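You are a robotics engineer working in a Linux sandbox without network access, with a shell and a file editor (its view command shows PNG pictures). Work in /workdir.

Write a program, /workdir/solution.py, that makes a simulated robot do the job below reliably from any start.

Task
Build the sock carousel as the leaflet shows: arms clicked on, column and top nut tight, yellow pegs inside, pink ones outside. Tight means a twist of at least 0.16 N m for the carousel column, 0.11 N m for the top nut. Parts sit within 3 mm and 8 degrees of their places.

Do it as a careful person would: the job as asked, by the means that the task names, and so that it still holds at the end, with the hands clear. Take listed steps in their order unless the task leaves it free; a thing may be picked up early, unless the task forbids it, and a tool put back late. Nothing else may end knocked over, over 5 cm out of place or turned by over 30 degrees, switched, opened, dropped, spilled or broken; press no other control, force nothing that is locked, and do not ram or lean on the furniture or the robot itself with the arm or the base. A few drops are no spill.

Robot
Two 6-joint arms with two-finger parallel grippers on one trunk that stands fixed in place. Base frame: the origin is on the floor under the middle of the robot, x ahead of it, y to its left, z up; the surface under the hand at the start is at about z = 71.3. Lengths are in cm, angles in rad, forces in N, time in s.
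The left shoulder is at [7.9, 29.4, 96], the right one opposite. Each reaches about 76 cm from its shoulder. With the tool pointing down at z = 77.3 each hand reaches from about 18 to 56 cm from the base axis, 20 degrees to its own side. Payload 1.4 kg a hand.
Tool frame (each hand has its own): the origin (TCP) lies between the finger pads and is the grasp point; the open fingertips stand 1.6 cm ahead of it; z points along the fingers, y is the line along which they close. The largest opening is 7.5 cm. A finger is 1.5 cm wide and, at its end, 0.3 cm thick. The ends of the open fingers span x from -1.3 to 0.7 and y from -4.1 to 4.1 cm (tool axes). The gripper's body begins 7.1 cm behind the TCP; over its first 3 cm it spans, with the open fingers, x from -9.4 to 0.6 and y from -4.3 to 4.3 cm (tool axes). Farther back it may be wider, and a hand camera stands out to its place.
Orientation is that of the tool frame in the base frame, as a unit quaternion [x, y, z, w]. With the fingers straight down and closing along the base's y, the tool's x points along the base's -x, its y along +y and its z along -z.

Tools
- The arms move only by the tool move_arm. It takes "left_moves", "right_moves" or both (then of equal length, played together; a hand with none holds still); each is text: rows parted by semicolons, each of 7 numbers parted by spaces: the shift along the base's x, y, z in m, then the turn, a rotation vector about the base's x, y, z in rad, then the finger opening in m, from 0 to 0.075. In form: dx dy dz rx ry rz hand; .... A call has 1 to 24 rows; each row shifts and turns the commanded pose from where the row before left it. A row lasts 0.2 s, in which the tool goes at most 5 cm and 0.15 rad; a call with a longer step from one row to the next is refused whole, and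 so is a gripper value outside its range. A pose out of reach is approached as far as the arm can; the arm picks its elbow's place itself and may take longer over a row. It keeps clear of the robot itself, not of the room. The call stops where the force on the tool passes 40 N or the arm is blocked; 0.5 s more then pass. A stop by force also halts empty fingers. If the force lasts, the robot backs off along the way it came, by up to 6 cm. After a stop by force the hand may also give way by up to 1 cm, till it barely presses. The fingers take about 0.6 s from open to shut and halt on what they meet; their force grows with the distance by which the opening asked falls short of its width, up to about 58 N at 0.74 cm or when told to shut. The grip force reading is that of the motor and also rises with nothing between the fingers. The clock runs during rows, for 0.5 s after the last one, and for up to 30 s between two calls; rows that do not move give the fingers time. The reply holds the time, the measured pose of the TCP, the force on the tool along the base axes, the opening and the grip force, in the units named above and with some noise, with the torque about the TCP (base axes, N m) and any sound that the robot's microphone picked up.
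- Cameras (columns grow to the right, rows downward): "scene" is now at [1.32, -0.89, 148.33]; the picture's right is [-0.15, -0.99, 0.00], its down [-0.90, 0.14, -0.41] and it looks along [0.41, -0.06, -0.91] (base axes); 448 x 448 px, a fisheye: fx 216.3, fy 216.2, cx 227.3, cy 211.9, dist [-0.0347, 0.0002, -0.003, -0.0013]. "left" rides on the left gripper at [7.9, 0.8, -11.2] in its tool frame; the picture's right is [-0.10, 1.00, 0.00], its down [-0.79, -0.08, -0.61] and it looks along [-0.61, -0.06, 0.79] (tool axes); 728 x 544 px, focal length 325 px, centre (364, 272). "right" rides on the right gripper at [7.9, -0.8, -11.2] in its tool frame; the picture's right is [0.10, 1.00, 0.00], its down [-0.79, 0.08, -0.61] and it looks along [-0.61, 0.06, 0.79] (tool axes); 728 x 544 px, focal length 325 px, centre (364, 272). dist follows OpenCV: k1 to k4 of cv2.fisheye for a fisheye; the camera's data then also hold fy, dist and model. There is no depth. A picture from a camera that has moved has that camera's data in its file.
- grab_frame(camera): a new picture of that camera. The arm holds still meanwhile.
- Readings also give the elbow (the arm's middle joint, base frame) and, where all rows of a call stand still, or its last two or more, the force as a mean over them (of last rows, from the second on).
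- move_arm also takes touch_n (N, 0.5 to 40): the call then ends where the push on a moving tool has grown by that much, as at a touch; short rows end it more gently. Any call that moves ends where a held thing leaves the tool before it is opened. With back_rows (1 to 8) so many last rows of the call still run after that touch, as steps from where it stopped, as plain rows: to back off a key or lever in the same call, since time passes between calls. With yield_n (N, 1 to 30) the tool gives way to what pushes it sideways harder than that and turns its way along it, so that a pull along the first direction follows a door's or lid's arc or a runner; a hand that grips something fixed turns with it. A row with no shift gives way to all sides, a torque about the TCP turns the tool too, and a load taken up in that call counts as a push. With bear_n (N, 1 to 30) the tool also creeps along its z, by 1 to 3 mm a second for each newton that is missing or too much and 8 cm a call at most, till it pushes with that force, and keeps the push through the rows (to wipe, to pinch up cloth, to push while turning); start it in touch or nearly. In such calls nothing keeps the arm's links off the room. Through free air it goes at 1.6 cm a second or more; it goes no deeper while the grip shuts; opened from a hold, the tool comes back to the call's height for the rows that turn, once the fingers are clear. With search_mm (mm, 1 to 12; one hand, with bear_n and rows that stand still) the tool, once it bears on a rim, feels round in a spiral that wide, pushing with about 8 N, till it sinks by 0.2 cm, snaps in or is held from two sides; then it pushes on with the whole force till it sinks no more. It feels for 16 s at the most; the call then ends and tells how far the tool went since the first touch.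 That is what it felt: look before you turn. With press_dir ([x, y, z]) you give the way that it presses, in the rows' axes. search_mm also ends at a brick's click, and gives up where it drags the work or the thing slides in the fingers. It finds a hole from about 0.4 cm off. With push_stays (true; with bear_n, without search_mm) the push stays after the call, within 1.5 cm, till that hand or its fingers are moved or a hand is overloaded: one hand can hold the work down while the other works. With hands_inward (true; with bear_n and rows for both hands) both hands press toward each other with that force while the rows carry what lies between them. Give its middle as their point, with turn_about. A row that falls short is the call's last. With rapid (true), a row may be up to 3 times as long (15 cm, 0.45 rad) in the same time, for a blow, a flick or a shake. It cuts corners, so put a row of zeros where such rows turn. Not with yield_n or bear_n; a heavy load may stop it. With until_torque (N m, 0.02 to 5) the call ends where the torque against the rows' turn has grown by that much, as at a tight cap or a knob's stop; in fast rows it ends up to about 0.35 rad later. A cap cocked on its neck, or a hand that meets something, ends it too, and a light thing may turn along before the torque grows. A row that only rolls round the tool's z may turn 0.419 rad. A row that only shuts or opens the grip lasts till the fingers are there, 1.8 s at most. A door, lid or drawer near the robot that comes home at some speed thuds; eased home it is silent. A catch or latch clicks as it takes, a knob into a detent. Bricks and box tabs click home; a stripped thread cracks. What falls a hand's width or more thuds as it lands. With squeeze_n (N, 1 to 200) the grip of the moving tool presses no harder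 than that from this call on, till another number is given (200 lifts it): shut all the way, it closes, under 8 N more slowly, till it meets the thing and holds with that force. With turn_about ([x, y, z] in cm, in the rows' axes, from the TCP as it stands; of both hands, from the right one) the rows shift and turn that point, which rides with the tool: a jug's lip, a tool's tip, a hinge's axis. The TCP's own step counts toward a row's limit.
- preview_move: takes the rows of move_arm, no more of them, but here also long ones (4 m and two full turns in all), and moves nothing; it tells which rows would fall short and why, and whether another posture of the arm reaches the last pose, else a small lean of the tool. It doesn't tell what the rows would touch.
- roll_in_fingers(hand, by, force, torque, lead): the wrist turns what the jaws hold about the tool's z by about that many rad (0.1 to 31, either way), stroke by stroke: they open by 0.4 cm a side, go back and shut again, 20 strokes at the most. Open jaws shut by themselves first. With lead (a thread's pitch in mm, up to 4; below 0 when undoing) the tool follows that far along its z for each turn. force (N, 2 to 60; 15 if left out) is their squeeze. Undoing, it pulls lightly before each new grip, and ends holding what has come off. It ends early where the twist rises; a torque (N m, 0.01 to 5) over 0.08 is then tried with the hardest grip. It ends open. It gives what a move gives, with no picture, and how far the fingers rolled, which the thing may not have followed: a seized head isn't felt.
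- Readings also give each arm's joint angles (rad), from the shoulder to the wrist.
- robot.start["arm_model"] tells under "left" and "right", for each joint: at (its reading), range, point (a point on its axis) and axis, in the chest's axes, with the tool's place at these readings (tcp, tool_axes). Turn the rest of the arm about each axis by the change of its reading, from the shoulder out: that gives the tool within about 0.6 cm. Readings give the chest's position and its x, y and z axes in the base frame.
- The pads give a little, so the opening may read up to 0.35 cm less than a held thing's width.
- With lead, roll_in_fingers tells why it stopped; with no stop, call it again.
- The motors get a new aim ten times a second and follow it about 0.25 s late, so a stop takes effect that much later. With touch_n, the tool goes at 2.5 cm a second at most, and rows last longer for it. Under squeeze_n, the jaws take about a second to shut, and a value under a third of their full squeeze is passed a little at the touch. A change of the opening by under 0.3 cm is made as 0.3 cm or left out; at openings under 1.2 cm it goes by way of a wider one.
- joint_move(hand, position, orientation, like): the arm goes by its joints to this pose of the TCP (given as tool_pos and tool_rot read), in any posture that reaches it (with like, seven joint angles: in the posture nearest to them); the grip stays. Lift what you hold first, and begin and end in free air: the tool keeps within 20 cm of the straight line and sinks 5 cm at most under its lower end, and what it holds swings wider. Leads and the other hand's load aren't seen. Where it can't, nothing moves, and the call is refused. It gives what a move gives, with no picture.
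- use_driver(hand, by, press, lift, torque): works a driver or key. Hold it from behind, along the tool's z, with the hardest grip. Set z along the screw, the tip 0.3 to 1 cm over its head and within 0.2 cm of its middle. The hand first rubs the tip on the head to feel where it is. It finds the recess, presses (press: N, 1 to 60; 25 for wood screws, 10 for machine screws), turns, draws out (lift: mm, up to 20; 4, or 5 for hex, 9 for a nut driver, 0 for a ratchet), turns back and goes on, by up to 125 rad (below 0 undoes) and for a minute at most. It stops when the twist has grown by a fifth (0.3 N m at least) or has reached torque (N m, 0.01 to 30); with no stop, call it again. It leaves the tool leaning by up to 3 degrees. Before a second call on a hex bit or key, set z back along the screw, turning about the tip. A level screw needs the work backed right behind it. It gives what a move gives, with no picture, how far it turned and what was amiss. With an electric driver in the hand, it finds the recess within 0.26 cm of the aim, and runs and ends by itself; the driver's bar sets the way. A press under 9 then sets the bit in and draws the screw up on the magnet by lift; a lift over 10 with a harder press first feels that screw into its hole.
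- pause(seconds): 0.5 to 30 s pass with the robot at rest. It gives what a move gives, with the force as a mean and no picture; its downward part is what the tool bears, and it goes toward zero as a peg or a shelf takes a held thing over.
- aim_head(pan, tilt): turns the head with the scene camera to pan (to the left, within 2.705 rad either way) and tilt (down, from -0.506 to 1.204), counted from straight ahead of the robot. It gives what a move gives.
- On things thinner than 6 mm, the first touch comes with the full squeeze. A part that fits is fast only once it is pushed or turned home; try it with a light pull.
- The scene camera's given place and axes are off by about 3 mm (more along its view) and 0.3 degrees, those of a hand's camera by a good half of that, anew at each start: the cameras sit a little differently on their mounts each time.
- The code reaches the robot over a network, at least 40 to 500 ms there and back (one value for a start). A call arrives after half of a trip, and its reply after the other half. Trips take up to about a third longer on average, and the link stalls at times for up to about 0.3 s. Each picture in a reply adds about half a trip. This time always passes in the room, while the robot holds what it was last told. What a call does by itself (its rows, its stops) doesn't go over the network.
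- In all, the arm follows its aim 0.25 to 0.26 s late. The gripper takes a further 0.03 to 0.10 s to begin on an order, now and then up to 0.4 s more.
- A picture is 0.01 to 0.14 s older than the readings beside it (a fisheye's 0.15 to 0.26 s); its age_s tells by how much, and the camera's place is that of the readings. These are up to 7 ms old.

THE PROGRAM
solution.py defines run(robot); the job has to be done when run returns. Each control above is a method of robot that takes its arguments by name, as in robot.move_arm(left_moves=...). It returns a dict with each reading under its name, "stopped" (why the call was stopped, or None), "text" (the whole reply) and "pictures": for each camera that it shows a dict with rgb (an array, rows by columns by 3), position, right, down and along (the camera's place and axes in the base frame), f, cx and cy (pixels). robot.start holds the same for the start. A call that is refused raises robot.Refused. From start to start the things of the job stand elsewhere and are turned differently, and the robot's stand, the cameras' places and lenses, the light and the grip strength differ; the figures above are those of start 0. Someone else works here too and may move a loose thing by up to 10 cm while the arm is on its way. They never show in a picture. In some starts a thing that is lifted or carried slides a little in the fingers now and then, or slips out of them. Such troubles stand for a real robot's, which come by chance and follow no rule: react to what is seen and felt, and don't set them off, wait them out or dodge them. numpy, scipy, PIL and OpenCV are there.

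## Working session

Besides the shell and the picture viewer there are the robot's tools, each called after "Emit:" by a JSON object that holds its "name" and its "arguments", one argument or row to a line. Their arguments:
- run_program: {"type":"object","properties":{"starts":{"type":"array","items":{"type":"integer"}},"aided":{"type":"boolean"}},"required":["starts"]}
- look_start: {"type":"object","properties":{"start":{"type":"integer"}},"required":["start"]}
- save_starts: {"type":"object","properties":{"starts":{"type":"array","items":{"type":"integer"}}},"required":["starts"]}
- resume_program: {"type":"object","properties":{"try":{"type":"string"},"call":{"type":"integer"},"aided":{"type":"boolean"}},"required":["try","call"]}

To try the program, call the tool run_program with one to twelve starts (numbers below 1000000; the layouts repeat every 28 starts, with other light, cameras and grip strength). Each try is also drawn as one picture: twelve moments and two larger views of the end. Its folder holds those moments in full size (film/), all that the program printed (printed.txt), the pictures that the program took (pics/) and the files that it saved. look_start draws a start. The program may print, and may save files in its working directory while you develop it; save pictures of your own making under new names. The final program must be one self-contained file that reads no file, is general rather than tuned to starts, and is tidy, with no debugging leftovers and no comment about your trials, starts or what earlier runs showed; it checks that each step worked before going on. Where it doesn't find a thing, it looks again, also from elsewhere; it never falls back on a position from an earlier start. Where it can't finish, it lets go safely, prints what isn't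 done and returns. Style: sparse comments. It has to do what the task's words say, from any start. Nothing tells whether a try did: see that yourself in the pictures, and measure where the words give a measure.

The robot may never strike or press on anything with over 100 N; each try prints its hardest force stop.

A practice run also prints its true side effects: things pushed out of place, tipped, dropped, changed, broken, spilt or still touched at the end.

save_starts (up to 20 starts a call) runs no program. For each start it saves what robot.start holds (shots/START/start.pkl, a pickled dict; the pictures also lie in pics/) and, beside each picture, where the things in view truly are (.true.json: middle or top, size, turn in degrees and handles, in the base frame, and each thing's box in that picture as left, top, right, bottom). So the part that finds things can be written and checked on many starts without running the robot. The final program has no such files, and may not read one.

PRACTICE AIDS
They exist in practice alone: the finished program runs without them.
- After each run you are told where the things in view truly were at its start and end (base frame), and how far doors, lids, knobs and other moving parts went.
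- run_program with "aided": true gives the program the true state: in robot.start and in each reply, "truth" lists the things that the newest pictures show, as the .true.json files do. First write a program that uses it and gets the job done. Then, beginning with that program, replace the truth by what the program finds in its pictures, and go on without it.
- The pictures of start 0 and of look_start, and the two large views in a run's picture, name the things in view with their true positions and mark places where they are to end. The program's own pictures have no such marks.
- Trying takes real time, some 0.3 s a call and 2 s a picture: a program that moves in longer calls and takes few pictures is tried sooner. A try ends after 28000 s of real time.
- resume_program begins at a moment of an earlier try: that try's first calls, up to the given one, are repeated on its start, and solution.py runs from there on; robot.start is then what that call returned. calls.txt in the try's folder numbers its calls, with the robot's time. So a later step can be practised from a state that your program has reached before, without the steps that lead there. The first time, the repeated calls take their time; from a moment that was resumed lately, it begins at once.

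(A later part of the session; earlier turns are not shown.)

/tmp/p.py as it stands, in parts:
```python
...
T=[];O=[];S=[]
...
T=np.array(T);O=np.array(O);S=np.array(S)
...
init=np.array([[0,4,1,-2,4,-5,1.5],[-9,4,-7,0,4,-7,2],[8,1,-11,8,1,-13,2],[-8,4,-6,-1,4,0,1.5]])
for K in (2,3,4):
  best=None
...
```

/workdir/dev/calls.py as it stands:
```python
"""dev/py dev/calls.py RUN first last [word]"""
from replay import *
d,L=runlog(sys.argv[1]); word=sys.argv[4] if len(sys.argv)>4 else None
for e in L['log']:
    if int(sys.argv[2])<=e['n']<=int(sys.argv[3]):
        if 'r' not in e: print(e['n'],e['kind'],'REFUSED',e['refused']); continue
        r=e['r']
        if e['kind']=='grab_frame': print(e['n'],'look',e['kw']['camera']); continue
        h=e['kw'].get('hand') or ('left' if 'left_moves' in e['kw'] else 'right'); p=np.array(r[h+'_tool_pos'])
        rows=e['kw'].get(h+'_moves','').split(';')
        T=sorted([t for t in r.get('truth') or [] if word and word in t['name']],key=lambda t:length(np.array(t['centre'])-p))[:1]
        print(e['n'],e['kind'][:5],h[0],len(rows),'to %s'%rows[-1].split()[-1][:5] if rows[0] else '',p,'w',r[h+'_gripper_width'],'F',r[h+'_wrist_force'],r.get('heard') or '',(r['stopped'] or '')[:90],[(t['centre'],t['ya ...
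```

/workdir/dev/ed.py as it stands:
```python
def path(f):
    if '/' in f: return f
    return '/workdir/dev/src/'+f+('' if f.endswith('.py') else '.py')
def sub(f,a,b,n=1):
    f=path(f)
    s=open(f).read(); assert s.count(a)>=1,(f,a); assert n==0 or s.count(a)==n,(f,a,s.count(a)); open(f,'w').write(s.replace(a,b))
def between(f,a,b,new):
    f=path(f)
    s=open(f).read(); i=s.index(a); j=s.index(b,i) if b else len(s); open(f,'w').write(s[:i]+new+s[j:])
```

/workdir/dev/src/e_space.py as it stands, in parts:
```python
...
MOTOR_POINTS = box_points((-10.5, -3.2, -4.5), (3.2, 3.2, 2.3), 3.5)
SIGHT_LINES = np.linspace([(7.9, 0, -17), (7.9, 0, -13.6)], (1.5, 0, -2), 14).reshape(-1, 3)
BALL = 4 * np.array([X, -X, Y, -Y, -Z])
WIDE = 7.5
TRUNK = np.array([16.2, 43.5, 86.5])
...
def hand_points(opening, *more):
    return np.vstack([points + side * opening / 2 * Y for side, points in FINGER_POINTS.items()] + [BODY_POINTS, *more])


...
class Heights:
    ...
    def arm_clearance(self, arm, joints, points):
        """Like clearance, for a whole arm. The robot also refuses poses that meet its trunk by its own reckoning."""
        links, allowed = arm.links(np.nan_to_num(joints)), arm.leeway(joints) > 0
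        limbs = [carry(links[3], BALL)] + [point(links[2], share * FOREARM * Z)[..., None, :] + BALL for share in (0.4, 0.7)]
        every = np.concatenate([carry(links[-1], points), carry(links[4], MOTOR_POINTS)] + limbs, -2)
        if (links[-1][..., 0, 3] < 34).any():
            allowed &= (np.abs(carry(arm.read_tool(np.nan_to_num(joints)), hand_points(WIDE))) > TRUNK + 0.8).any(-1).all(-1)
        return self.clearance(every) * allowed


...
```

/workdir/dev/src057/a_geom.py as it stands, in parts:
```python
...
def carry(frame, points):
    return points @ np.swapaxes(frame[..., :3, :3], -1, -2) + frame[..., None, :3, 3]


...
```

```bash
cd /workdir && sed -i 's/for K in (2,3,4)/for K in ()/' /tmp/p.py && cat >> /tmp/p.py <<'EOF'
def pts(x):
    v=x[2:].reshape(-1,3); p=np.vstack([np.linspace(v[0],v[1:3],4).reshape(-1,3),v[3:]]); return np.vstack([p,p*M])
def m2(x): return (carry(T,pts(x))[...,[0,2]]-x[:2]).max(-1).min(1)
x0=np.r_[16.9,86.5,0,3.8,1.4,0.4,5.9,-6.1,-9,6,-6.1,9,1,-11]
r=least_squares(lambda x:np.r_[m2(x),.02*(x-x0)],x0,loss='soft_l1',f_scale=0.15); x=np.round(r.x,1); print(x,np.percentile(m2(x),[0,2,16,50,84,98,100]),np.percentile(m2(x)[T[:,2,3]<81],[0,2,16,50,84,98,100]))
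EOF
dev/py /tmp/p.py
```

```text
378
wide [-1.54 -1.29 -0.47 -0.08  0.32  0.59  4.28] [-1.54 -1.39 -0.71 -0.17  0.11  0.43  0.58]
[ 16.9  86.7   0.2   3.9   1.3   0.3   5.9  -6.   -8.9   6.   -6.5   9.6   0.  -11.5] [-1.05 -0.58 -0.16  0.05  0.22  1.15  4.66] [-1.05 -0.55 -0.1   0.07  0.21  1.11  1.81]
```

```bash
cd /workdir && cat > /tmp/e.py <<'EOF'
from ed import *
sub('e_space','''hand_points(WIDE))) > TRUNK + 0.8)''','''GUARDED_POINTS)) > TRUNK + [1, 1, 0.5])''')
sub('e_space','''SIGHT_LINES = ''','''GUARDED_POINTS = np.vstack([(9.6, 0, -11.5), *(np.linspace((0.2, 3.9 * side, 1.3), (x, 6 * side, -6.3), 4)
                                               for side in (-1, 1) for x in (0.3, -8.9))])
SIGHT_LINES = ''')
EOF
dev/py /tmp/e.py; dev/simall "[17,7,10,26]" 400 | sort -n
```

```text
7 28s ~ar30:3.9 ~pl*-15:10.9 ~cl*-70:6.4 Cl68:1.8 Hr46:1.3 Al30:2.6 Ar30:2.7 Ar-30:3.3 Ar*10:3.3 >nr52:7.0[d69 roll61 way6@-118 yaw147] Nr52:2.1 Yr20:1.4 Yr*40:2.5 Yr*50:3.9 Yr*40:5.9 Pl20:1.5 Pr20:1.5 Pl*30:1.8 Pr*50:5.1 
10 31s ~ar10:2.8 ~yr10:5.9 ~cl-50:5.0 Cr68:1.5 Hr30:0.8 Ar*10:2.8 Al*20:3.1 s-120 Ar*10:4.7 >ar0:49.7[d24 roll28 way3@26 yaw-146] ~pr20:5.9 >al30:6.0[d40 roll16 way3@28 yaw-24] Al20:2.4 Nr40:0.9 Yr20:1.4 Yl*30:1.9 Yr*40:2.5 s-60 Yr20:3.0 Pr20:1.4 Pr*40:2.8 s60 Pr20:2.9 s-120 Pr*-15:4.5 
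17 21s ~yr*0:7.0 Cr75:2.8 Hr20:0.8 Ar*10:2.4 Al20:2.9 Ar0:3.2 >ar0:7.5[d16 roll23 way9@-49 yaw64] Ar*10:2.7 Nr20:0.9 Yr10:1.3 Yr20:1.5 Yr10:1.7 Yr20:2.4 Pr10:1.4 Pr20:1.5 Pr10:1.6 ~pr*-30:8.4 Pr20:1.5 
26 37s ~ar10:3.2 ~yr30:6.1 ~cl-60:5.4 Cr68:1.7 Hl30:1.0 Al*20:2.3 Al*20:2.6 Al0:4.3 >ar40:47.1[d62 roll52 way12@-133 yaw-80] ~ar30:8.2 Al0:2.7 >nr57:60.2[d71 roll82 way6@-162 yaw-8] >nr52:5.4[d65 roll50 way6@-140 yaw-6] Nr40:1.1 Yl10:1.5 Yr20:1.6 Yr*40:2.5 Yr*40:5.0 Pr20:1.4 Pl20:1.8 Pl*30:2.9 s60 Pr20:2.9 
```

```bash
cd /workdir && : > /tmp/x.py; dev/go; cat dev/sum.py
```

```text
"""python3 dev/sum.py RUN.start ... : one line a move"""
import sys,re,glob
for run in sys.argv[1:]:
  a,_,b=run.partition('.')
  for d in sorted(glob.glob('/workdir/runs/%03d_start%s'%(int(a),b or '*')),key=lambda d:int(d.split('start')[1])):
    out=[]
    for l in open(d+'/trace.txt'):
        m=re.match(r'\[(\d+)\] (\w+) (.*)',l)
        if not m: continue
        n,w,rest=int(m[1]),m[2],m[3]
        if w=='move':
            k=re.match(r'(\D+) ([\d.]+) (\w)\w+ \[(.*?)\] \[(.*?)\] \[(.*?)\] (\w+)',rest)
            out.append([n,'%s%s%s%.0f%s'%(k[1][0].upper() if k[7]!='None' else ('>' if float(k[6])==0 else '~')+k[1][0],'',k[3],float(k[4])*57.3,'w' if k[6].strip()=='1.98' else '')])
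        elif w=='dip' and out: out[-1][1]+='.'
        elif w=='TROUBLE':
            t=' !'+rest.replace('the ','').replace('is not where it was','moved')[:34]
            if out: out[-1][1]+= '!' if t in out[-1][1] else t
        elif w=='spin': out.append([n,'spin'])
    print(d[-11:].split('/')[-1],' | '.join('%d %s'%tuple(o) for o in out),'| end',n)
```

Emit:
{"name": "run_program", "arguments": {
  "starts": [35,12,17,0],
  "aided": true
}}

```text
start 35: the program ran to its end; ended at 1490 s after 937 calls; force stops 0; side effects: none; picture: runs/058_start35/film.png
truly, at the start (base frame, cm): weighted carousel foot middle [36.9, 9.7, 75.8], turned -64.0 degrees; carousel hub middle [59.1, 3.0, 75.1], turned -53.0 degrees; carousel arm middle [36.1, -6.7, 74.5], turned -49.0 degrees; carousel arm middle [33.6, -9.8, 74.5], turned 137.0 degrees; carousel arm middle [44.3, -5.6, 74.5], turned -48.0 degrees; carousel arm middle [50.7, -2.9, 74.5], turned -40.0 degrees; yellow sock peg middle [47.4, -14.7, 76.0], turned 51.0 degrees; yellow sock peg middle [53.1, -24.0, 76.6], turned -145.0 degrees; yellow sock peg middle [62.9, -6.0, 76.6], turned 48.0 degrees; yellow sock peg middle [41.3, -14.1, 76.6], turned -18.0 degrees; pink sock peg middle [56.7, 9.3, 76.6], turned -54.0 degrees; pink sock peg middle [64.1, -24.3, 76.6], turned 108.0 degrees; pink sock peg middle [48.1, -25.2, 76.6], turned -1.0 degrees; pink sock peg middle [18.8, 6.9, 76.6], turned -45.0 degrees; carousel column middle [50.2, 15.6, 75.6], turned 94.0 degrees; top nut middle [72.0, -8.5, 75.0], turned 165.0 degrees
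truly, at the end (base frame, cm): weighted carousel foot middle [36.8, 9.9, 75.8], turned -63.0 degrees; carousel hub middle [36.8, 9.9, 85.8], turned -31.0 degrees; carousel arm middle [33.8, 4.8, 86.4], turned -121.0 degrees; carousel arm middle [31.7, 13.0, 86.4], turned 149.0 degrees; carousel arm middle [39.9, 15.0, 86.4], turned 59.0 degrees; carousel arm middle [42.0, 6.9, 86.4], turned -30.0 degrees; yellow sock peg middle [42.0, 6.9, 85.6], turned 148.0 degrees; yellow sock peg middle [39.9, 15.0, 85.6], turned -122.0 degrees; yellow sock peg middle [31.8, 13.0, 85.6], turned -30.0 degrees; yellow sock peg middle [33.8, 4.8, 85.6], turned 59.0 degrees; pink sock peg middle [28.6, 14.9, 85.6], turned -31.0 degrees; pink sock peg middle [45.2, 5.1, 85.6], turned 147.0 degrees; pink sock peg middle [31.9, 1.7, 85.6], turned 58.0 degrees; pink sock peg middle [18.8, 6.9, 76.6], turned -45.0 degrees; carousel column middle [36.8, 9.9, 82.1], turned 165.0 degrees; top nut middle [36.8, 9.9, 88.0], turned -163.0 degrees
Trying again: the carousel is not where it was
Trying again: the nut is not where it was
Trying again: the pink peg is not where it was
Trying again: no hand can take hold of the pink peg
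Trying again: no hand can take hold of the pink peg
Trying again: no hand can take hold of the pink peg
Trying again: no hand can take hold of the pink peg
Trying again: no hand can take hold of the pink peg
Trying again: no hand can take hold of the pink peg
Trying again: no hand can take hold of the pink peg
Traceback (most recent call last):
  File "solution.py", line 2761, in run
    W.build()
    ~~~~~~~^^
  File "solution.py", line 2565, in build
    if self.attempt(self.next_step):
       ~~~~~~~~~~~~^^^^^^^^^^^^^^^^
  File "solution.py", line 2534, in attempt
    raise Trouble('too many setbacks')
<run_path>.Trouble: too many setbacks

start 12: the program ran to its end; ended at 1502 s after 707 calls; force stops 0; side effects: none; picture: runs/058_start12/film.png
truly, at the start (base frame, cm): weighted carousel foot middle [31.2, 19.4, 75.8], turned -52.0 degrees; carousel hub middle [56.7, 4.2, 75.1], turned -25.0 degrees; carousel arm middle [34.8, -3.0, 74.5], turned -32.0 degrees; carousel arm middle [61.6, -22.4, 74.5], turned 156.0 degrees; carousel arm middle [40.6, 2.2, 74.5], turned -38.0 degrees; carousel arm middle [46.5, 2.2, 74.5], turned -44.0 degrees; yellow sock peg middle [61.5, -11.7, 76.6], turned -99.0 degrees; yellow sock peg middle [48.9, -5.6, 76.6], turned -93.0 degrees; yellow sock peg middle [71.9, 3.7, 76.6], turned -62.0 degrees; yellow sock peg middle [44.1, -5.0, 76.6], turned -125.0 degrees; pink sock peg middle [22.8, 4.0, 76.6], turned 27.0 degrees; pink sock peg middle [48.6, 8.4, 76.6], turned -110.0 degrees; pink sock peg middle [45.9, 13.8, 76.6], turned 20.0 degrees; pink sock peg middle [24.9, 8.7, 76.6], turned -132.0 degrees; carousel column middle [51.1, 12.7, 79.9], turned 133.0 degrees; top nut middle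 [64.4, -2.6, 75.0], turned 66.0 degrees
truly, at the end (base frame, cm): weighted carousel foot middle [31.0, 19.1, 75.8], turned -57.0 degrees; carousel arm middle [31.7, 25.1, 86.4], turned 84.0 degrees; carousel arm middle [30.4, 13.2, 86.4], turned -95.0 degrees; carousel arm middle [25.1, 19.8, 86.4], turned 174.0 degrees; carousel arm middle [36.9, 18.4, 86.4], turned -8.0 degrees; yellow sock peg middle [71.9, 3.8, 76.6], turned -63.0 degrees; carousel column middle [31.0, 19.1, 82.1], turned 58.0 degrees; top nut middle [31.0, 19.1, 88.0], turned 107.0 degrees; carousel leaflet middle [59.0, 25.0, 87.3], turned -45.0 degrees; peg block middle [50.9, -12.0, 75.2], turned -45.0 degrees; winch leaflet middle [21.8, 67.1, 88.7], turned -45.0 degrees; spacer sleeve middle [23.3, 49.5, 76.3], turned -45.0 degrees; winch plate middle [10.3, 55.5, 77.9], turned -45.0 degrees; thumb nut middle [22.8, 40.8, 74.7], turned 135.0 degrees; spacer sleeve middle [27.2, 45.6, 76.3], turned -45.0 degrees; winch bridge middle [1.1, 46.3, 74.4], turned -45.0 degrees
Trying again: the yellow peg is not where it was
Trying again: the yellow peg is not where it was
Trying again: the yellow peg is not held properly
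Trying again: the yellow peg is not where it was
Trying again: the yellow peg is not where it was
Trying again: the yellow peg is not where it was
Trying again: the yellow peg is not where it was
Trying again: the yellow peg is not where it was
Traceback (most recent call last):
  File "solution.py", line 2761, in run
    W.build()
    ~~~~~~~^^
  File "solution.py", line 2565, in build
    if self.attempt(self.next_step):
       ~~~~~~~~~~~~^^^^^^^^^^^^^^^^
  File "solution.py", line 2534, in attempt
    raise Trouble('too many setbacks')
<run_path>.Trouble: too many setbacks

start 17: the program ran to its end; ended at 1447 s after 899 calls; force stops 0; side effects: none; picture: runs/058_start17/film.png
truly, at the start (base frame, cm): weighted carousel foot middle [34.3, -4.1, 75.8], turned -78.0 degrees; carousel hub middle [26.1, -52.7, 75.1], turned -47.0 degrees; carousel arm middle [19.7, -22.3, 74.5], turned 93.0 degrees; carousel arm middle [24.0, -24.7, 74.5], turned -96.0 degrees; carousel arm middle [30.3, -20.8, 74.5], turned -79.0 degrees; yellow sock peg middle [43.0, -37.6, 76.6], turned -106.0 degrees; yellow sock peg middle [38.1, -39.3, 76.6], turned 163.0 degrees; yellow sock peg middle [21.1, -2.5, 76.6], turned 67.0 degrees; yellow sock peg middle [52.4, -51.8, 76.6], turned 14.0 degrees; pink sock peg middle [18.2, -30.5, 76.6], turned -177.0 degrees; pink sock peg middle [53.3, -47.8, 76.6], turned -28.0 degrees; pink sock peg middle [34.8, -33.4, 76.6], turned -172.0 degrees; pink sock peg middle [32.9, -50.9, 76.6], turned 12.0 degrees; carousel column middle [41.0, -19.6, 75.6], turned -36.0 degrees; top nut middle [42.5, -31.1, 75.0], turned -97.0 degrees; peg block middle [25.2, -38.3, 75.2], turned -86.0 degrees
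truly, at the end (base frame, cm): weighted carousel foot middle [34.3, -4.1, 75.8], turned -78.0 degrees; carousel arm middle [37.7, 0.8, 86.4], turned 55.0 degrees; carousel arm middle [39.3, -7.4, 86.4], turned -32.0 degrees; carousel arm middle [29.3, -0.8, 86.4], turned 146.0 degrees; carousel arm middle [30.8, -9.0, 86.4], turned -126.0 degrees; yellow sock peg middle [39.3, -7.4, 85.6], turned 147.0 degrees; yellow sock peg middle [37.7, 0.8, 85.6], turned -125.0 degrees; pink sock peg middle [39.8, 3.8, 85.6], turned 56.0 degrees; pink sock peg middle [42.4, -9.3, 85.6], turned 147.0 degrees; top nut middle [34.3, -4.1, 88.0], turned 0.0 degrees; peg block middle [25.2, -38.3, 75.2], turned -86.0 degrees; guide roller middle [32.5, 50.5, 75.3], turned -90.0 degrees; winch bridge middle [33.5, 37.0, 74.4], turned -90.0 degrees; thrust bush middle [40.0, 51.0, 74.4], turned -90.0 degrees; large gear middle [38.0, 59.5, 74.4], turned -90.0 degrees; red key cap middle [32.0, 73.5, 75.0], turned -96.0 degrees
Trying again: the arm is not where it was
Trying again: the carousel is not where it was

start 0: the program ran to its end; ended at 358 s after 199 calls; force stops 0; side effects: none; picture: runs/058_start0/film.png
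truly, at the start (base frame, cm): weighted carousel foot middle [32.7, 24.5, 75.8], turned -36.0 degrees; carousel hub middle [74.6, 6.7, 75.1], turned 25.0 degrees; carousel arm middle [37.4, -1.4, 74.5], turned -51.0 degrees; carousel arm middle [27.2, 6.5, 74.5], turned 29.0 degrees; carousel arm middle [39.1, 6.8, 74.5], turned -41.0 degrees; carousel arm middle [48.4, 8.9, 74.5], turned 126.0 degrees; yellow sock peg middle [67.0, -0.1, 76.6], turned -161.0 degrees; yellow sock peg middle [54.3, -17.0, 76.6], turned 150.0 degrees; yellow sock peg middle [40.2, 12.0, 76.6], turned 37.0 degrees; yellow sock peg middle [59.5, -10.0, 76.6], turned 171.0 degrees; pink sock peg middle [46.7, 18.0, 76.6], turned -21.0 degrees; pink sock peg middle [59.4, -15.4, 76.6], turned -81.0 degrees; pink sock peg middle [41.8, -13.4, 76.6], turned -169.0 degrees; pink sock peg middle [29.6, 0.2, 76.6], turned 124.0 degrees; carousel column middle [55.8, 14.1, 75.6], turned -61.0 degrees; top nut middle [63.5, 6.6, 75.0], turned 138.0 degrees
truly, at the end (base frame, cm): weighted carousel foot middle [32.6, 24.5, 75.8], turned -37.0 degrees; carousel hub middle [72.1, 7.8, 75.1], turned 25.0 degrees; carousel arm middle [37.4, -1.4, 74.5], turned -51.0 degrees; carousel arm middle [27.2, 6.5, 74.5], turned 29.0 degrees; carousel arm middle [39.1, 6.8, 74.5], turned -41.0 degrees; carousel arm middle [48.4, 8.9, 74.5], turned 126.0 degrees; yellow sock peg middle [67.0, -0.1, 76.6], turned -161.0 degrees; carousel column middle [32.6, 24.5, 82.1], turned -169.0 degrees; top nut middle [63.5, 6.6, 75.0], turned 138.0 degrees; peg block middle [50.9, -5.0, 75.2], turned -45.0 degrees; carousel leaflet middle [59.0, 32.1, 87.3], turned -45.0 degrees; sock middle [42.3, -53.2,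 71.8], its own corners (two of the hem, then the upper outer ends) [[60.1, -45.8, 72.2], [39.4, -44.7, 71.5], [26.9, -66.0, 71.6], [34.3, -69.4, 71.7]], the middle of its top edge [46.2, -49.8, 71.5], 100% lying open
Trying again: no hand can take hold of the hub
Trying again: no hand can take hold of the hub
Trying again: no hand can take hold of the hub
Trying again: no hand can take hold of the hub
Trying again: no hand can take hold of the hub
Trying again: no hand can take hold of the hub
Trying again: no hand can take hold of the hub
Trying again: no hand can take hold of the hub
Traceback (most recent call last):
  File "solution.py", line 2761, in run
    W.build()
    ~~~~~~~^^
  File "solution.py", line 2565, in build
    if self.attempt(self.next_step):
       ~~~~~~~~~~~~^^^^^^^^^^^^^^^^
  File "solution.py", line 2534, in attempt
    raise Trouble('too many setbacks')
<run_path>.Trouble: too many setbacks
```

```bash
cd /workdir; python3 dev/sum.py 58; echo; awk -F'[][]' '$2>=150' runs/058_start0/trace.txt | grep -v "tighten\|stroke" | cut -c1-200 | tail -24; echo; grep -n "move\|TROUBLE\|drag\|confirm\|search\|pick miss" runs/058_start12/trace.txt | tail -42 | cut -c1-200
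```

```text
058_start0 43 ~cl102 | 66 ~cl90 | 86 Cl75. | 187 >hl52 !no hand can take hold of hub!!!!!!! | end 199
058_start12 45 ~pr10 | 65 Cl30. | 168 Hl30. | 204 Al20. | 230 Al10. | 263 spin | 270 spin | 277 spin | 284 Ar30. | 319 Al20... | 384 Nr40.. | 507 Yr20. | 543 Yl30. | 572 Yr50.. | 637 ~yl66 !yellow peg moved | 644 ~yl63 !yellow peg moved | 646 ~yr63 !yellow peg is not held properly | 662 >yr72 !yellow peg moved | 664 >yr65 !yellow peg moved | 673 >yr65 !yellow peg moved | 687 >yr65 !yellow peg moved | 701 >yr65 !yellow peg moved | end 707
058_start17 43 ~yr-15 | 64 ~cr102 | 83 Cr68.. | 207 Hr20. | 244 Ar20. | 272 Ar10. | 307 ~ar30 | 329 spin | 336 Ar20. | 376 >ar46 | 385 Ar10 !arm moved | 387 Ar10.. | 444 Nr20. | 568 Yr10. | 600 Yr20. | 628 Yr20. | 656 Yr20. | 687 Pr10. | 714 Pr20. !carousel moved | 772 Pr20. | 803 ~pr-30 | 826 ~pr-27 | 847 Pr10. | end 897
058_start35 43 ~al30 | 67 ~cl-75 | 87 Cl68 !carousel moved | 117 Cl40.. | 268 Hl30. | 300 Al20. | 327 Al20. | 357 Ar20... | 422 Al0. | 456 Nr52 !nut moved | 466 Nr46... | 617 Yr20. | 653 Yr30. | 691 spin | 701 Yr40. | 739 spin | 749 Yr40w. | 800 Pr20. | 828 Pl20. | 860 Pr30w.. | 927 >pr15 !pink peg moved !no hand can take hold of pink peg!!!!!! | end 937

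   [162] met 0.82/270 dz -0.03 spun [0. 0. 0.] [0. 0. 0.] [(25.0, 0)] 
[187] move hub 67.53 left [0.91] [0.41] [0.] None [74.48  6.67 75.05]
[190] confirm hub 0.78 85.20 0.98 1.00 [-0.04 -0.2   0.13  0.   -0.   -0.01] [-0.01 -0.02  0.02]
[194] drag from [-0.16 -0.04 -0.18  0.    0.01 -0.  ] [-4.3  1.8  4. ] [([74.9, 6.6, 75.1], 26.0, 1, 74.0)]
[195] drag to [-2.56  0.92 -0.14 -0.   -0.01  0.  ] [ 7.2 -3.4  0.4] [-1.69  0.62  0.  ]
[197] dragged [([72.0, 8.0, 77.5], 26.0, 2, 76.3)]
[197] TROUBLE no hand can take hold of the hub
[198] TROUBLE no hand can take hold of the hub
[199] TROUBLE no hand can take hold of the hub
[199] TROUBLE no hand can take hold of the hub
[199] TROUBLE no hand can take hold of the hub
[199] TROUBLE no hand can take hold of the hub
[199] TROUBLE no hand can take hold of the hub
[199] TROUBLE no hand can take hold of the hub

252:[393] pick miss [ 0.15 -0.    0.05  0.    0.    0.  ]
309:[507] move yellow peg 1.65 right [0.35] [0.1] [1.38] 1 [43.8  -4.8  76.65]
310:[511] confirm yellow peg 0.97 54.23 0.99 1.00 [-0.05 -0.2   0.14  0.    0.    0.01] [-0.02 -0.04  0.05]
311:[513] confirm yellow peg 0.91 58.78 0.99 1.00 [-0.04  0.14  0.01 -0.   -0.   -0.  ] [-0.   -0.    0.01]
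312:[514] pick miss [ 0.12  0.15  0.19  0.01 -0.01 -0.  ]
345:[543] move yellow peg 2.14 left [0.52] [0.44] [1.38] 2 [48.53 -5.45 76.65]
346:[549] confirm yellow peg 0.81 51.26 1.00 1.00 [ 0.12  0.25 -0.01 -0.   -0.    0.01] [-0.   -0.01 -0.01]
347:[551] confirm yellow peg 0.93 61.59 0.99 1.00 [-0.14 -0.19  0.13 -0.   -0.   -0.  ] [0.01 0.17 0.13]
348:[552] pick miss [ 0.26 -0.07 -0.03 -0.01 -0.01 -0.  ]
374:[572] move yellow peg 4.90 right [0.87] [1.93] [1.38] 3 [ 61.13 -11.51  76.64]
375:[576] confirm yellow peg 0.82 59.94 0.96 1.00 [-0.01 -0.86  0.31 -0.    0.   -0.  ] [-0.01 -0.06  0.03]
376:[579] confirm yellow peg 0.89 69.21 0.94 1.00 [-0.02  0.15 -0.15 -0.    0.    0.03] [ 0.07  0.4  -0.15]
377:[581] pick miss [ 0.12 -0.01  0.21  0.   -0.   -0.  ]
438:[637] move yellow peg 11.40 left [1.15] [1.66] [1.38] None [71.55  3.6  76.65]
439:[643] confirm yellow peg 0.86 57.27 0.87 1.00 [-0.22  0.05 -0.03  0.   -0.    0.36] [ 0.25  0.04 -0.03]
440:[643] TROUBLE the yellow peg is not where it was
441:[644] move yellow peg 13.49 left [1.1] [1.6] [1.38] None [71.08  3.61 76.65]
442:[646] confirm yellow peg 0.91 57.26 0.83 1.00 [ 0.39  0.07  0.01  0.   -0.    0.39] [-0.07 -0.01  0.01]
443:[646] TROUBLE the yellow peg is not where it was
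444:[646] move yellow peg 14.62 right [1.1] [1.6] [1.38] None [71.55  3.69 76.65]
445:[652] confirm yellow peg 0.75 57.73 0.87 1.00 [-0.1  -0.07 -0.04  0.   -0.    0.02] [ 0.22  0.09 -0.04]
446:[654] confirm yellow peg 0.89 71.85 0.81 1.00 [-0.1   0.28  0.02 -0.    0.    0.02] [-0.16 -0.08  0.02]
447:[658] pick miss [ 0.14  0.04  0.34  0.   -0.    0.  ]
448:[659] TROUBLE the yellow peg is not held properly
449:[662] move yellow peg 23.85 right [1.26] [0.79] [0.] None [71.89  4.27 76.65]
450:[664] confirm yellow peg 0.20 75.99 0.00 0.38 [-0.   -0.   -0.1  -0.    0.    0.03] [ 0.22 -0.03 -0.1 ]
451:[664] TROUBLE the yellow peg is not where it was
452:[664] move yellow peg 23.26 right [1.13] [0.64] [0.] None [71.37  3.97 76.64]
453:[666] confirm yellow peg 0.71 77.51 0.00 0.12 [ 0.21  0.19  0.2  -0.    0.    0.02] [-0.42  0.06  0.2 ]
454:[666] TROUBLE the yellow peg is not where it was
455:[673] search yellow peg 1 1
456:[673] move yellow peg 23.76 right [1.13] [0.64] [0.] None [71.88  4.32 76.65]
457:[679] confirm yellow peg 0.73 71.12 0.03 0.23 [-0.11 -0.02  0.12  0.    0.    0.01] [-0.24  0.05  0.12]
458:[679] TROUBLE the yellow peg is not where it was
459:[687] search yellow peg 1 1
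460:[687] move yellow peg 22.65 right [1.13] [0.64] [0.] None [72.09  4.49 76.65]
461:[693] confirm yellow peg 0.75 69.15 0.00 0.17 [-0.   -0.11  0.12  0.    0.   -0.02] [-0.24  0.04  0.12]
462:[693] TROUBLE the yellow peg is not where it was
463:[701] search yellow peg 1 1
464:[701] move yellow peg 24.12 right [1.13] [0.64] [0.] None [71.87  4.05 76.65]
465:[707] confirm yellow peg 0.69 71.11 0.00 0.19 [-0.05 -0.09  0.16  0.   -0.   -0.  ] [-0.31  0.06  0.16]
466:[707] TROUBLE the yellow peg is not where it was
```

```bash
cd /workdir && sed -n 135,330p dev/src/d_arm.py
```

```text
        if self.kind.colour != other.kind.colour and (BLOCK in (self.kind, other.kind) or self.perched or other.perched):
            return False
        outlines = [cv2.convexHull(np.float32(carry(p.frame, p.kind.shape.corners)[:, :2])) for p in (self, other)]
        return cv2.intersectConvexConvex(*outlines)[0] > 0.3 * min(map(cv2.contourArea, outlines))


@dataclass
class View:
    """What one picture told: (part, its pose seen from the camera, the information on that) for each part."""
    arm: Linkage
    joints: np.ndarray
    gears: np.ndarray
    camera: np.ndarray
    notes: list = field(default_factory=list)


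def measurement(picture, sighting, part):
    axes, result = both(picture.camera[:3, :3]), sighting.fit
    spread = np.linalg.inv(result.information + stiffness([3, 3, 3, 0.6, 0.6, 0.6]))
    frame = part.kind.like(nudge(result.frame, spread @ result.pull), part.frame)
    floor = np.diag(np.square([0.02, 0.02, 0.004 * picture.depth(part.middle), 0.01, 0.01, 0.01]))
    return part, inverse(picture.camera) @ frame, np.linalg.inv(axes.T @ spread @ axes + floor)


class Map:
    """The loose things on the table. Seeing them from many postures also reveals the arms' errors."""

    def __init__(self, room, arms):
        self.room, self.arms, self.parts, self.views, self.clock = room, arms, [], [], 0

    def of(self, kind):
        return [part for part in self.parts if part.kind is kind]

    def sure(self, kind):
        return [part for part in self.of(kind) if part.looks and part.merit > 0.5]

    def put(self, kind, frame, merit, old=None):
        self.parts = [part for part in self.parts if part is not old] + [Part(kind, frame, merit, looks=1, rest=frame)]

    def prune(self, loose):
        """Drops doubles, and doubtful parts beyond the number of their kind that is loose."""
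        ranked, self.parts = sorted(self.parts, key=lambda part: -part.merit), []
        for part in ranked:
            spare = len(self.sure(part.kind)) >= loose(part.kind) and part.merit < 0.7
            if not spare and not any(part.overlaps(other) for other in self.parts):
                self.parts.append(part)

    def common_shift(self, sightings, slack):
        offers = [(part.middle - point(s.frame, s.kind.shape.middle), k)
                  for k, s in enumerate(sightings) for part in self.of(s.kind)]
        offers = [(shift * (X + Y), k) for shift, k in offers if length(shift) < max(5 * slack, 2)]

        def support(shift):
            near = [(k, length(other - shift)) for other, k in offers]
            return sum(max(np.exp(-d * d / 2) for j, d in near if j == k) for k in {k for k, _ in near})
        return max([np.zeros(3)] + [shift for shift, _ in offers], key=lambda s: support(s) - 0.1 * length(s))

    def absorb(self, picture, sightings, slack):
        self.clock += 1
        shift, news = self.common_shift(sightings, slack), []
        for sighting in sightings:
            frame, kind = shifted(sighting.frame, shift), sighting.kind
            middle = point(frame, kind.shape.middle)
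            depth, sight = picture.depth(middle), unit(middle - picture.eye)
            merit = sighting.score * min(1, sighting.seen + 0.1) * min(1, 25 / depth, abs(sight[2]) / 0.45) ** 0.5
            if kind is COLUMN and self.outvoted(frame, sighting.vote, slack + 0.02 * depth):
                continue
            same = [part for part in self.of(kind)
                    if part.seen_at < self.clock and self.agrees(part, frame, slack + 0.02 * depth, sight)]
            sighting.part = min(same, key=lambda other: length(other.middle - middle), default=None)
            if sighting.part:
                sighting.part.merit, sighting.part.seen_at = max(sighting.part.merit, merit), self.clock
                sighting.part.votes += sighting.vote
                if sighting.score > 0.8 and slack < 0.5 and picture.view.arm and not sighting.perched:
                    sighting.part.rest, sighting.part.perched = kind.like(frame, sighting.part.frame), False
            else:
                news.append((sighting, Part(kind, frame, merit, self.clock, rest=frame, votes=sighting.vote, perched=sighting.perched)))
        if slack <= 0.5:
            self.parts = [part for part in self.parts if part.seen_at == self.clock
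                          or not self.is_gone(picture, replace(part, frame=shifted(part.frame, -shift)))]
        for sighting, part in news:
            rivals = [other for other in self.parts if self.clash(picture, part, other, slack)]
            sure = sighting.score > 0.75 and sighting.seen > 0.8 and part.merit > 0.6
            if all(other.seen_at < self.clock and (sure or part.merit > 0.9 * other.merit) for other in rivals):
                self.parts = [other for other in self.parts if other not in rivals] + [part]
                sighting.part = part
        for sighting in sightings:
            if sighting.part:
                sighting.part.looks += picture.view.arm is not None
                if sighting.score > 0.65 and (picture.view.arm is not None or sighting.kind not in PEGS.values()):
                    picture.view.notes.append(measurement(picture, sighting, sighting.part))
        if picture.view.notes:
            self.views.append(picture.view)

    def outvoted(self, frame, vote, slack):
        """Whether a column is known to lie the other way round; if this vote tips the scale, that one is dropped."""
        for part in self.of(COLUMN):
            if self.agrees(part, frame @ END_FOR_END, slack):
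                part.votes, part.seen_at = part.votes - vote, self.clock
                if part.votes >= 0:
                    return True
                self.parts.remove(part)
        return False

    def clash(self, picture, new, old, slack):
        """Whether the two would stand in each other's place, or are drawn from the same patch of the picture."""
        if length(new.middle - old.middle) > new.kind.shape.radius + old.kind.shape.radius + 3:
            return False
        if new.overlaps(old):
            return True
        if new.kind.colour != old.kind.colour or old.seen_at == self.clock:
            return False
        a, b = (picture.draw(part.kind.shape, part.frame) for part in (new, old))
        return (a & b).sum() > 0.4 * min(a.sum(), b.sum()) or length(new.middle - old.middle) < 1.2 + 0.7 * slack

    @staticmethod
    def agrees(part, frame, slack, sight=np.zeros(3)):
        kind = part.kind
        step = gap(kind.like(frame, part.frame), part.frame)
        step[:3] -= 0.75 * (step[:3] @ sight) * sight
        return (length(step[3:]) < 0.15 + 0.5 / kind.shape.radius
                and length(step[:3]) < 0.2 + 1.2 * slack + (part.looks < 2))

    @staticmethod
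    def is_gone(picture, part):
        shape = part.kind.shape
        if not 2 + shape.radius < picture.depth(part.middle) < 45:
            return False
        body = picture.draw(shape, part.frame)
        shown = body & picture.free
        return (shown.sum() > max(60, 0.4 * body.sum()) and picture.masks['table'][shown].mean() > 0.6
                and picture.masks[part.kind.colour][shown].mean() < 0.3)

    def adjust(self, rounds=3):
        """Least squares over the arms' errors and the parts' poses, with each camera's own jitter folded in."""
        parts = list({note[0]: None for view in self.views for note in view.notes})
        size = len(ERROR_SPREAD)
        slots = {arm: size * k + np.arange(size) for k, arm in enumerate(self.arms)}
        slots.update({part: size * len(self.arms) + 6 * k + np.arange(6) for k, part in enumerate(parts)})
        total = size * len(self.arms) + 6 * len(parts)
        for _ in range(rounds):
            normal, pull = np.zeros((total, total)), np.zeros(total)

            def add(index, rows, weight, miss):
                normal[np.ix_(index, index)] += rows.T @ weight @ rows
                pull[index] -= rows.T @ weight @ miss
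            for arm in self.arms:
                add(slots[arm], np.eye(size), np.diag(ERROR_SPREAD ** -2.0), arm.errors - USUAL_ERRORS)
            for part in parts:
                give = 50 if part.perched else 1 if part.upright else 5
                add(slots[part], np.eye(6), stiffness([30, 30, 0.02 * give, 0.005 * give, 0.005 * give, 3]),
                    gap(part.frame, part.rest))
            for view, camera, slopes in self.cameras():
                count = len(view.notes)
                frames = np.array([note[0].frame for note in view.notes])
                miss = gap(inverse(camera) @ frames, np.array([note[1] for note in view.notes])).ravel()
                axes = both(camera[:3, :3]).T
                by_camera = -(axes @ lever(frames[:, :3, 3] - camera[:3, 3])).reshape(-1, 6)
                jitter = stiffness([0.06] * 3 + [0.0025] * 3 if view.arm else [0.4, 0.4, 0.7] + [0.006] * 3)
                trust = np.ones(count)
                for _ in range(3):
                    weight = np.zeros((count, 6, count, 6))
                    for k, note in enumerate(view.notes):
                        weight[k, :, k] = trust[k] * note[2]
                    weight = weight.reshape(6 * count, -1)
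                    gain = np.linalg.solve(jitter + by_camera.T @ weight @ by_camera, by_camera.T @ weight)
                    rest = (miss - by_camera @ gain @ miss).reshape(-1, 6)
                    trust = np.array([1 / (1 + r @ note[2] @ r / 15) for r, note in zip(rest, view.notes)])
                rows, index = np.kron(np.eye(count), axes), np.concatenate([slots[note[0]] for note in view.notes])
                if view.arm:
                    rows, index = np.c_[rows, by_camera @ slopes], np.r_[index, slots[view.arm]]
                add(index, rows, weight - weight @ by_camera @ gain, miss)
            step = np.linalg.solve(normal, pull)
            for arm in self.arms:
                arm.errors = arm.errors + step[slots[arm]]
            for part in parts:
                part.frame = nudge(part.frame, step[slots[part]])

    def cameras(self):
        for arm in [None] + self.arms:
            views = [view for view in self.views if view.arm is arm]
            if arm is None:
                yield from ((view, view.camera, None) for view in views)
            elif views:
                trials = arm.errors + np.vstack([np.zeros(len(ERROR_SPREAD)), 1e-5 * np.eye(len(ERROR_SPREAD))])
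                joints, gears = (np.array([[getattr(view, key)] for view in views]) for key in ('joints', 'gears'))
                cameras = arm.camera(joints, gears, trials)
                slopes = np.swapaxes(gap(cameras[:, 1:], cameras[:, :1]), 1, 2) / 1e-5
                yield from zip(views, cameras[:, 0], slopes)
```

```bash
cd /workdir && cat dev/film.py; dev/py dev/calls.py 58.12 637 664 | cut -c1-220
```

```text
"""python3 dev/film.py RUN 'call numbers' ncols scale box"""
import pickle,sys,cv2,numpy as np,glob
def runlog(run):
    n,_,st=str(run).partition('.')
    d=sorted(glob.glob(f'/workdir/runs/{int(n):03d}_start{st or "*"}'))[0]
    return d,pickle.load(open(d+'/log.pkl','rb'))
def shots(L):
    for e in L['log']:
        for c,p in (e.get('r',{}).get('pictures') or {}).items(): yield e['n'],c,p,e
def dec(p): return dict(p,rgb=cv2.imdecode(p['rgb'],1))
if __name__=='__main__':
    d,L=runlog(sys.argv[1]); P=list(shots(L)); print([n for n,*_ in P])
    want=eval(sys.argv[2]); nc=int(sys.argv[3]); sc=float(sys.argv[4]); x0,y0,x1,y1=eval(sys.argv[5]) if len(sys.argv)>5 else (0,0,728,420)
    ims=[]
    for k,(n,c,p,e) in enumerate(P):
        if n in want or k-len(P) in want:
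            im=dec(p)['rgb'][...,::-1]
            if im.shape[1]!=728: im=cv2.copyMakeBorder(im,0,96,0,280,0)
            im=cv2.resize(im[y0:y1,x0:x1],None,fx=sc,fy=sc,interpolation=cv2.INTER_CUBIC if sc>1 else cv2.INTER_AREA)
            cv2.putText(im,'%d %s'%(n,c[0]),(5,20),0,0.6,(0,255,255),2); ims.append(im)
    while len(ims)%nc: ims.append(np.zeros_like(ims[0]))
    cv2.imwrite('/workdir/dev/a.png',np.vstack([np.hstack(ims[i:i+nc]) for i in range(0,len(ims),nc)]))
637 look right
638 move_ r 24 to 0.025 [ 35.91 -44.01 100.01] w 2.58 F [3.6, -1.6, 1.3]   []
639 move_ r 11 to 0.025 [ 12.67 -47.29 102.4 ] w 2.58 F [1.0, -2.7, 1.5]   []
640 joint l 1  [ 12.52  47.2  102.26] w 2.55 F [0.5, 0.5, 0.5]   []
641 move_ l 24 to 0.032 [55.78  2.98 89.18] w 3.25 F [-5.6, 4.3, -0.2]   []
642 move_ l 5 to 0.032 [64.19  1.57 81.63] w 3.25 F [-6.4, 4.4, 1.8]   []
643 look left
644 move_ l 7 to 0.032 [64.43  1.67 85.23] w 3.25 F [-1.4, -0.5, -3.1]   []
645 move_ l 2 to 0.032 [64.83  2.54 82.51] w 3.25 F [-6.2, 3.9, 1.0]   []
646 look left
647 move_ l 24 to 0.032 [ 20.59  45.23 102.36] w 3.25 F [2.7, 2.5, 2.8]   []
648 move_ l 3 to 0.032 [ 12.83  47.38 102.21] w 3.25 F [1.0, 2.7, 1.1]   []
649 joint r 1  [ 12.7  -47.22 102.4 ] w 2.58 F [0.4, -0.2, 0.0]   []
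650 move_ r 24 to 0.032 [ 65.14 -24.1   87.22] w 3.28 F [-6.0, -0.6, 0.5]   []
651 move_ r 7 to 0.032 [64.67  1.7  82.22] w 3.28 F [-7.2, -2.7, 1.6]   []
652 look right
653 move_ r 9 to 0.032 [68.51  2.15 81.43] w 3.28 F [-6.9, -3.3, 1.7]   []
654 look right
655 move_ r 4 to 0.032 [70.43  3.46 80.56] w 3.28 F [-9.4, -4.3, 2.1]   []
656 move_ r 4 to 0.032 [70.48  3.48 80.88] w 3.28 F [-5.2, -2.6, 2.3]   []
657 move_ r 4 to 0.032 [70.18  3.3  79.82] w 3.28 F [-7.1, -3.8, 2.0]   []
658 move_ r 4 to 0.032 [70.18  3.29 79.85] w 3.28 F [-7.3, -4.1, 1.3]   []
659 move_ r 1 to 0.000 [70.25  3.29 79.98] w 1.91 F [-8.6, -5.2, 1.8]   []
660 move_ r 2 to 0.031 [70.24  3.32 80.05] w 3.1 F [-9.5, -4.9, 1.6]   []
661 move_ r 7 to 0.031 [70.23  3.35 83.76] w 3.1 F [1.6, 0.3, -2.7]   []
662 look right
663 move_ r 14 to 0.000 [70.56  3.2  85.04] w 0.0 F [0.5, 0.5, 2.8]   []
664 look right
```

```bash
cd /workdir && dev/py dev/film.py 58.12 "[643,646,654,662,664,679]" 3 1.2 "(164,60,564,400)" >/dev/null; cp dev/a.png dev/b.png;  dev/py dev/film.py 58.0 "[190,197,198,199]" 2 1.2 "(164,60,564,400)" >/dev/null;  dev/py dev/calls.py 58.0 188 199 | cut -c1-220; grep -n "move\|TROUBLE\|drag\|confirm\|search\|pick miss" runs/058_start35/trace.txt | tail -14 | cut -c1-200
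```

```text
188 move_ l 3 to 0.055 [32.5  24.58 90.9 ] w 5.59 F [0.5, 0.4, -1.3]   []
189 move_ l 19 to 0.000 [72.83  7.2  80.86] w 0.0 F [-2.0, 1.3, 1.5]   []
190 look left
191 move_ l 7 to 0.000 [73.2   6.94 78.74] w 0.0 F [-8.8, 2.4, 1.8]   []
192 move_ l 5 to 0.000 [73.26  6.93 78.5 ] w 0.0 F [-8.3, 4.0, 2.8]   []
193 move_ l 4 to 0.000 [73.26  7.01 78.1 ] w 0.0 F [-3.7, 1.5, 2.2]   []
194 move_ l 5 to 0.000 [73.11  6.99 76.43] w 0.0 F [-4.3, 1.8, 4.0]   []
195 move_ l 5 to 0.000 [70.7   7.96 76.52] w 0.0 F [7.2, -3.4, 0.4]   []
196 move_ l 7 to 0.000 [70.3   8.16 79.06] w 0.0 F [7.4, -3.0, -2.2]   []
197 look left
198 move_ l 7 to 0.000 [69.99  8.3  81.72] w 0.0 F [0.0, 0.4, -2.6]   []
199 move_ l 7 to 0.000 [69.71  8.32 84.41] w 0.0 F [-0.6, 0.8, -2.9]   []
595:[864] confirm pink peg 0.96 54.12 0.92 1.00 [ 0.03 -0.05  0.16 -0.    0.   -0.03] [-0.03 -0.01  0.03]
596:[866] confirm pink peg 0.93 64.69 0.92 1.00 [-0.2   0.04 -0.07  0.    0.    0.02] [ 0.08  0.03 -0.07]
597:[867] pick miss [-0.03 -0.   -0.17  0.    0.   -0.  ]
663:[927] move pink peg 21.46 right [0.26] [0.03] [0.] None [18.11  6.77 76.64]
664:[929] confirm pink peg 0.16 52.97 0.00 1.00 [-0.11  0.08 -0.    0.   -0.   -0.02] [ 0. -0. -0.]
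665:[929] TROUBLE the pink peg is not where it was
666:[936] search pink peg 1 1
667:[936] TROUBLE no hand can take hold of the pink peg
668:[937] TROUBLE no hand can take hold of the pink peg
669:[937] TROUBLE no hand can take hold of the pink peg
670:[937] TROUBLE no hand can take hold of the pink peg
671:[937] TROUBLE no hand can take hold of the pink peg
672:[937] TROUBLE no hand can take hold of the pink peg
673:[937] TROUBLE no hand can take hold of the pink peg
```

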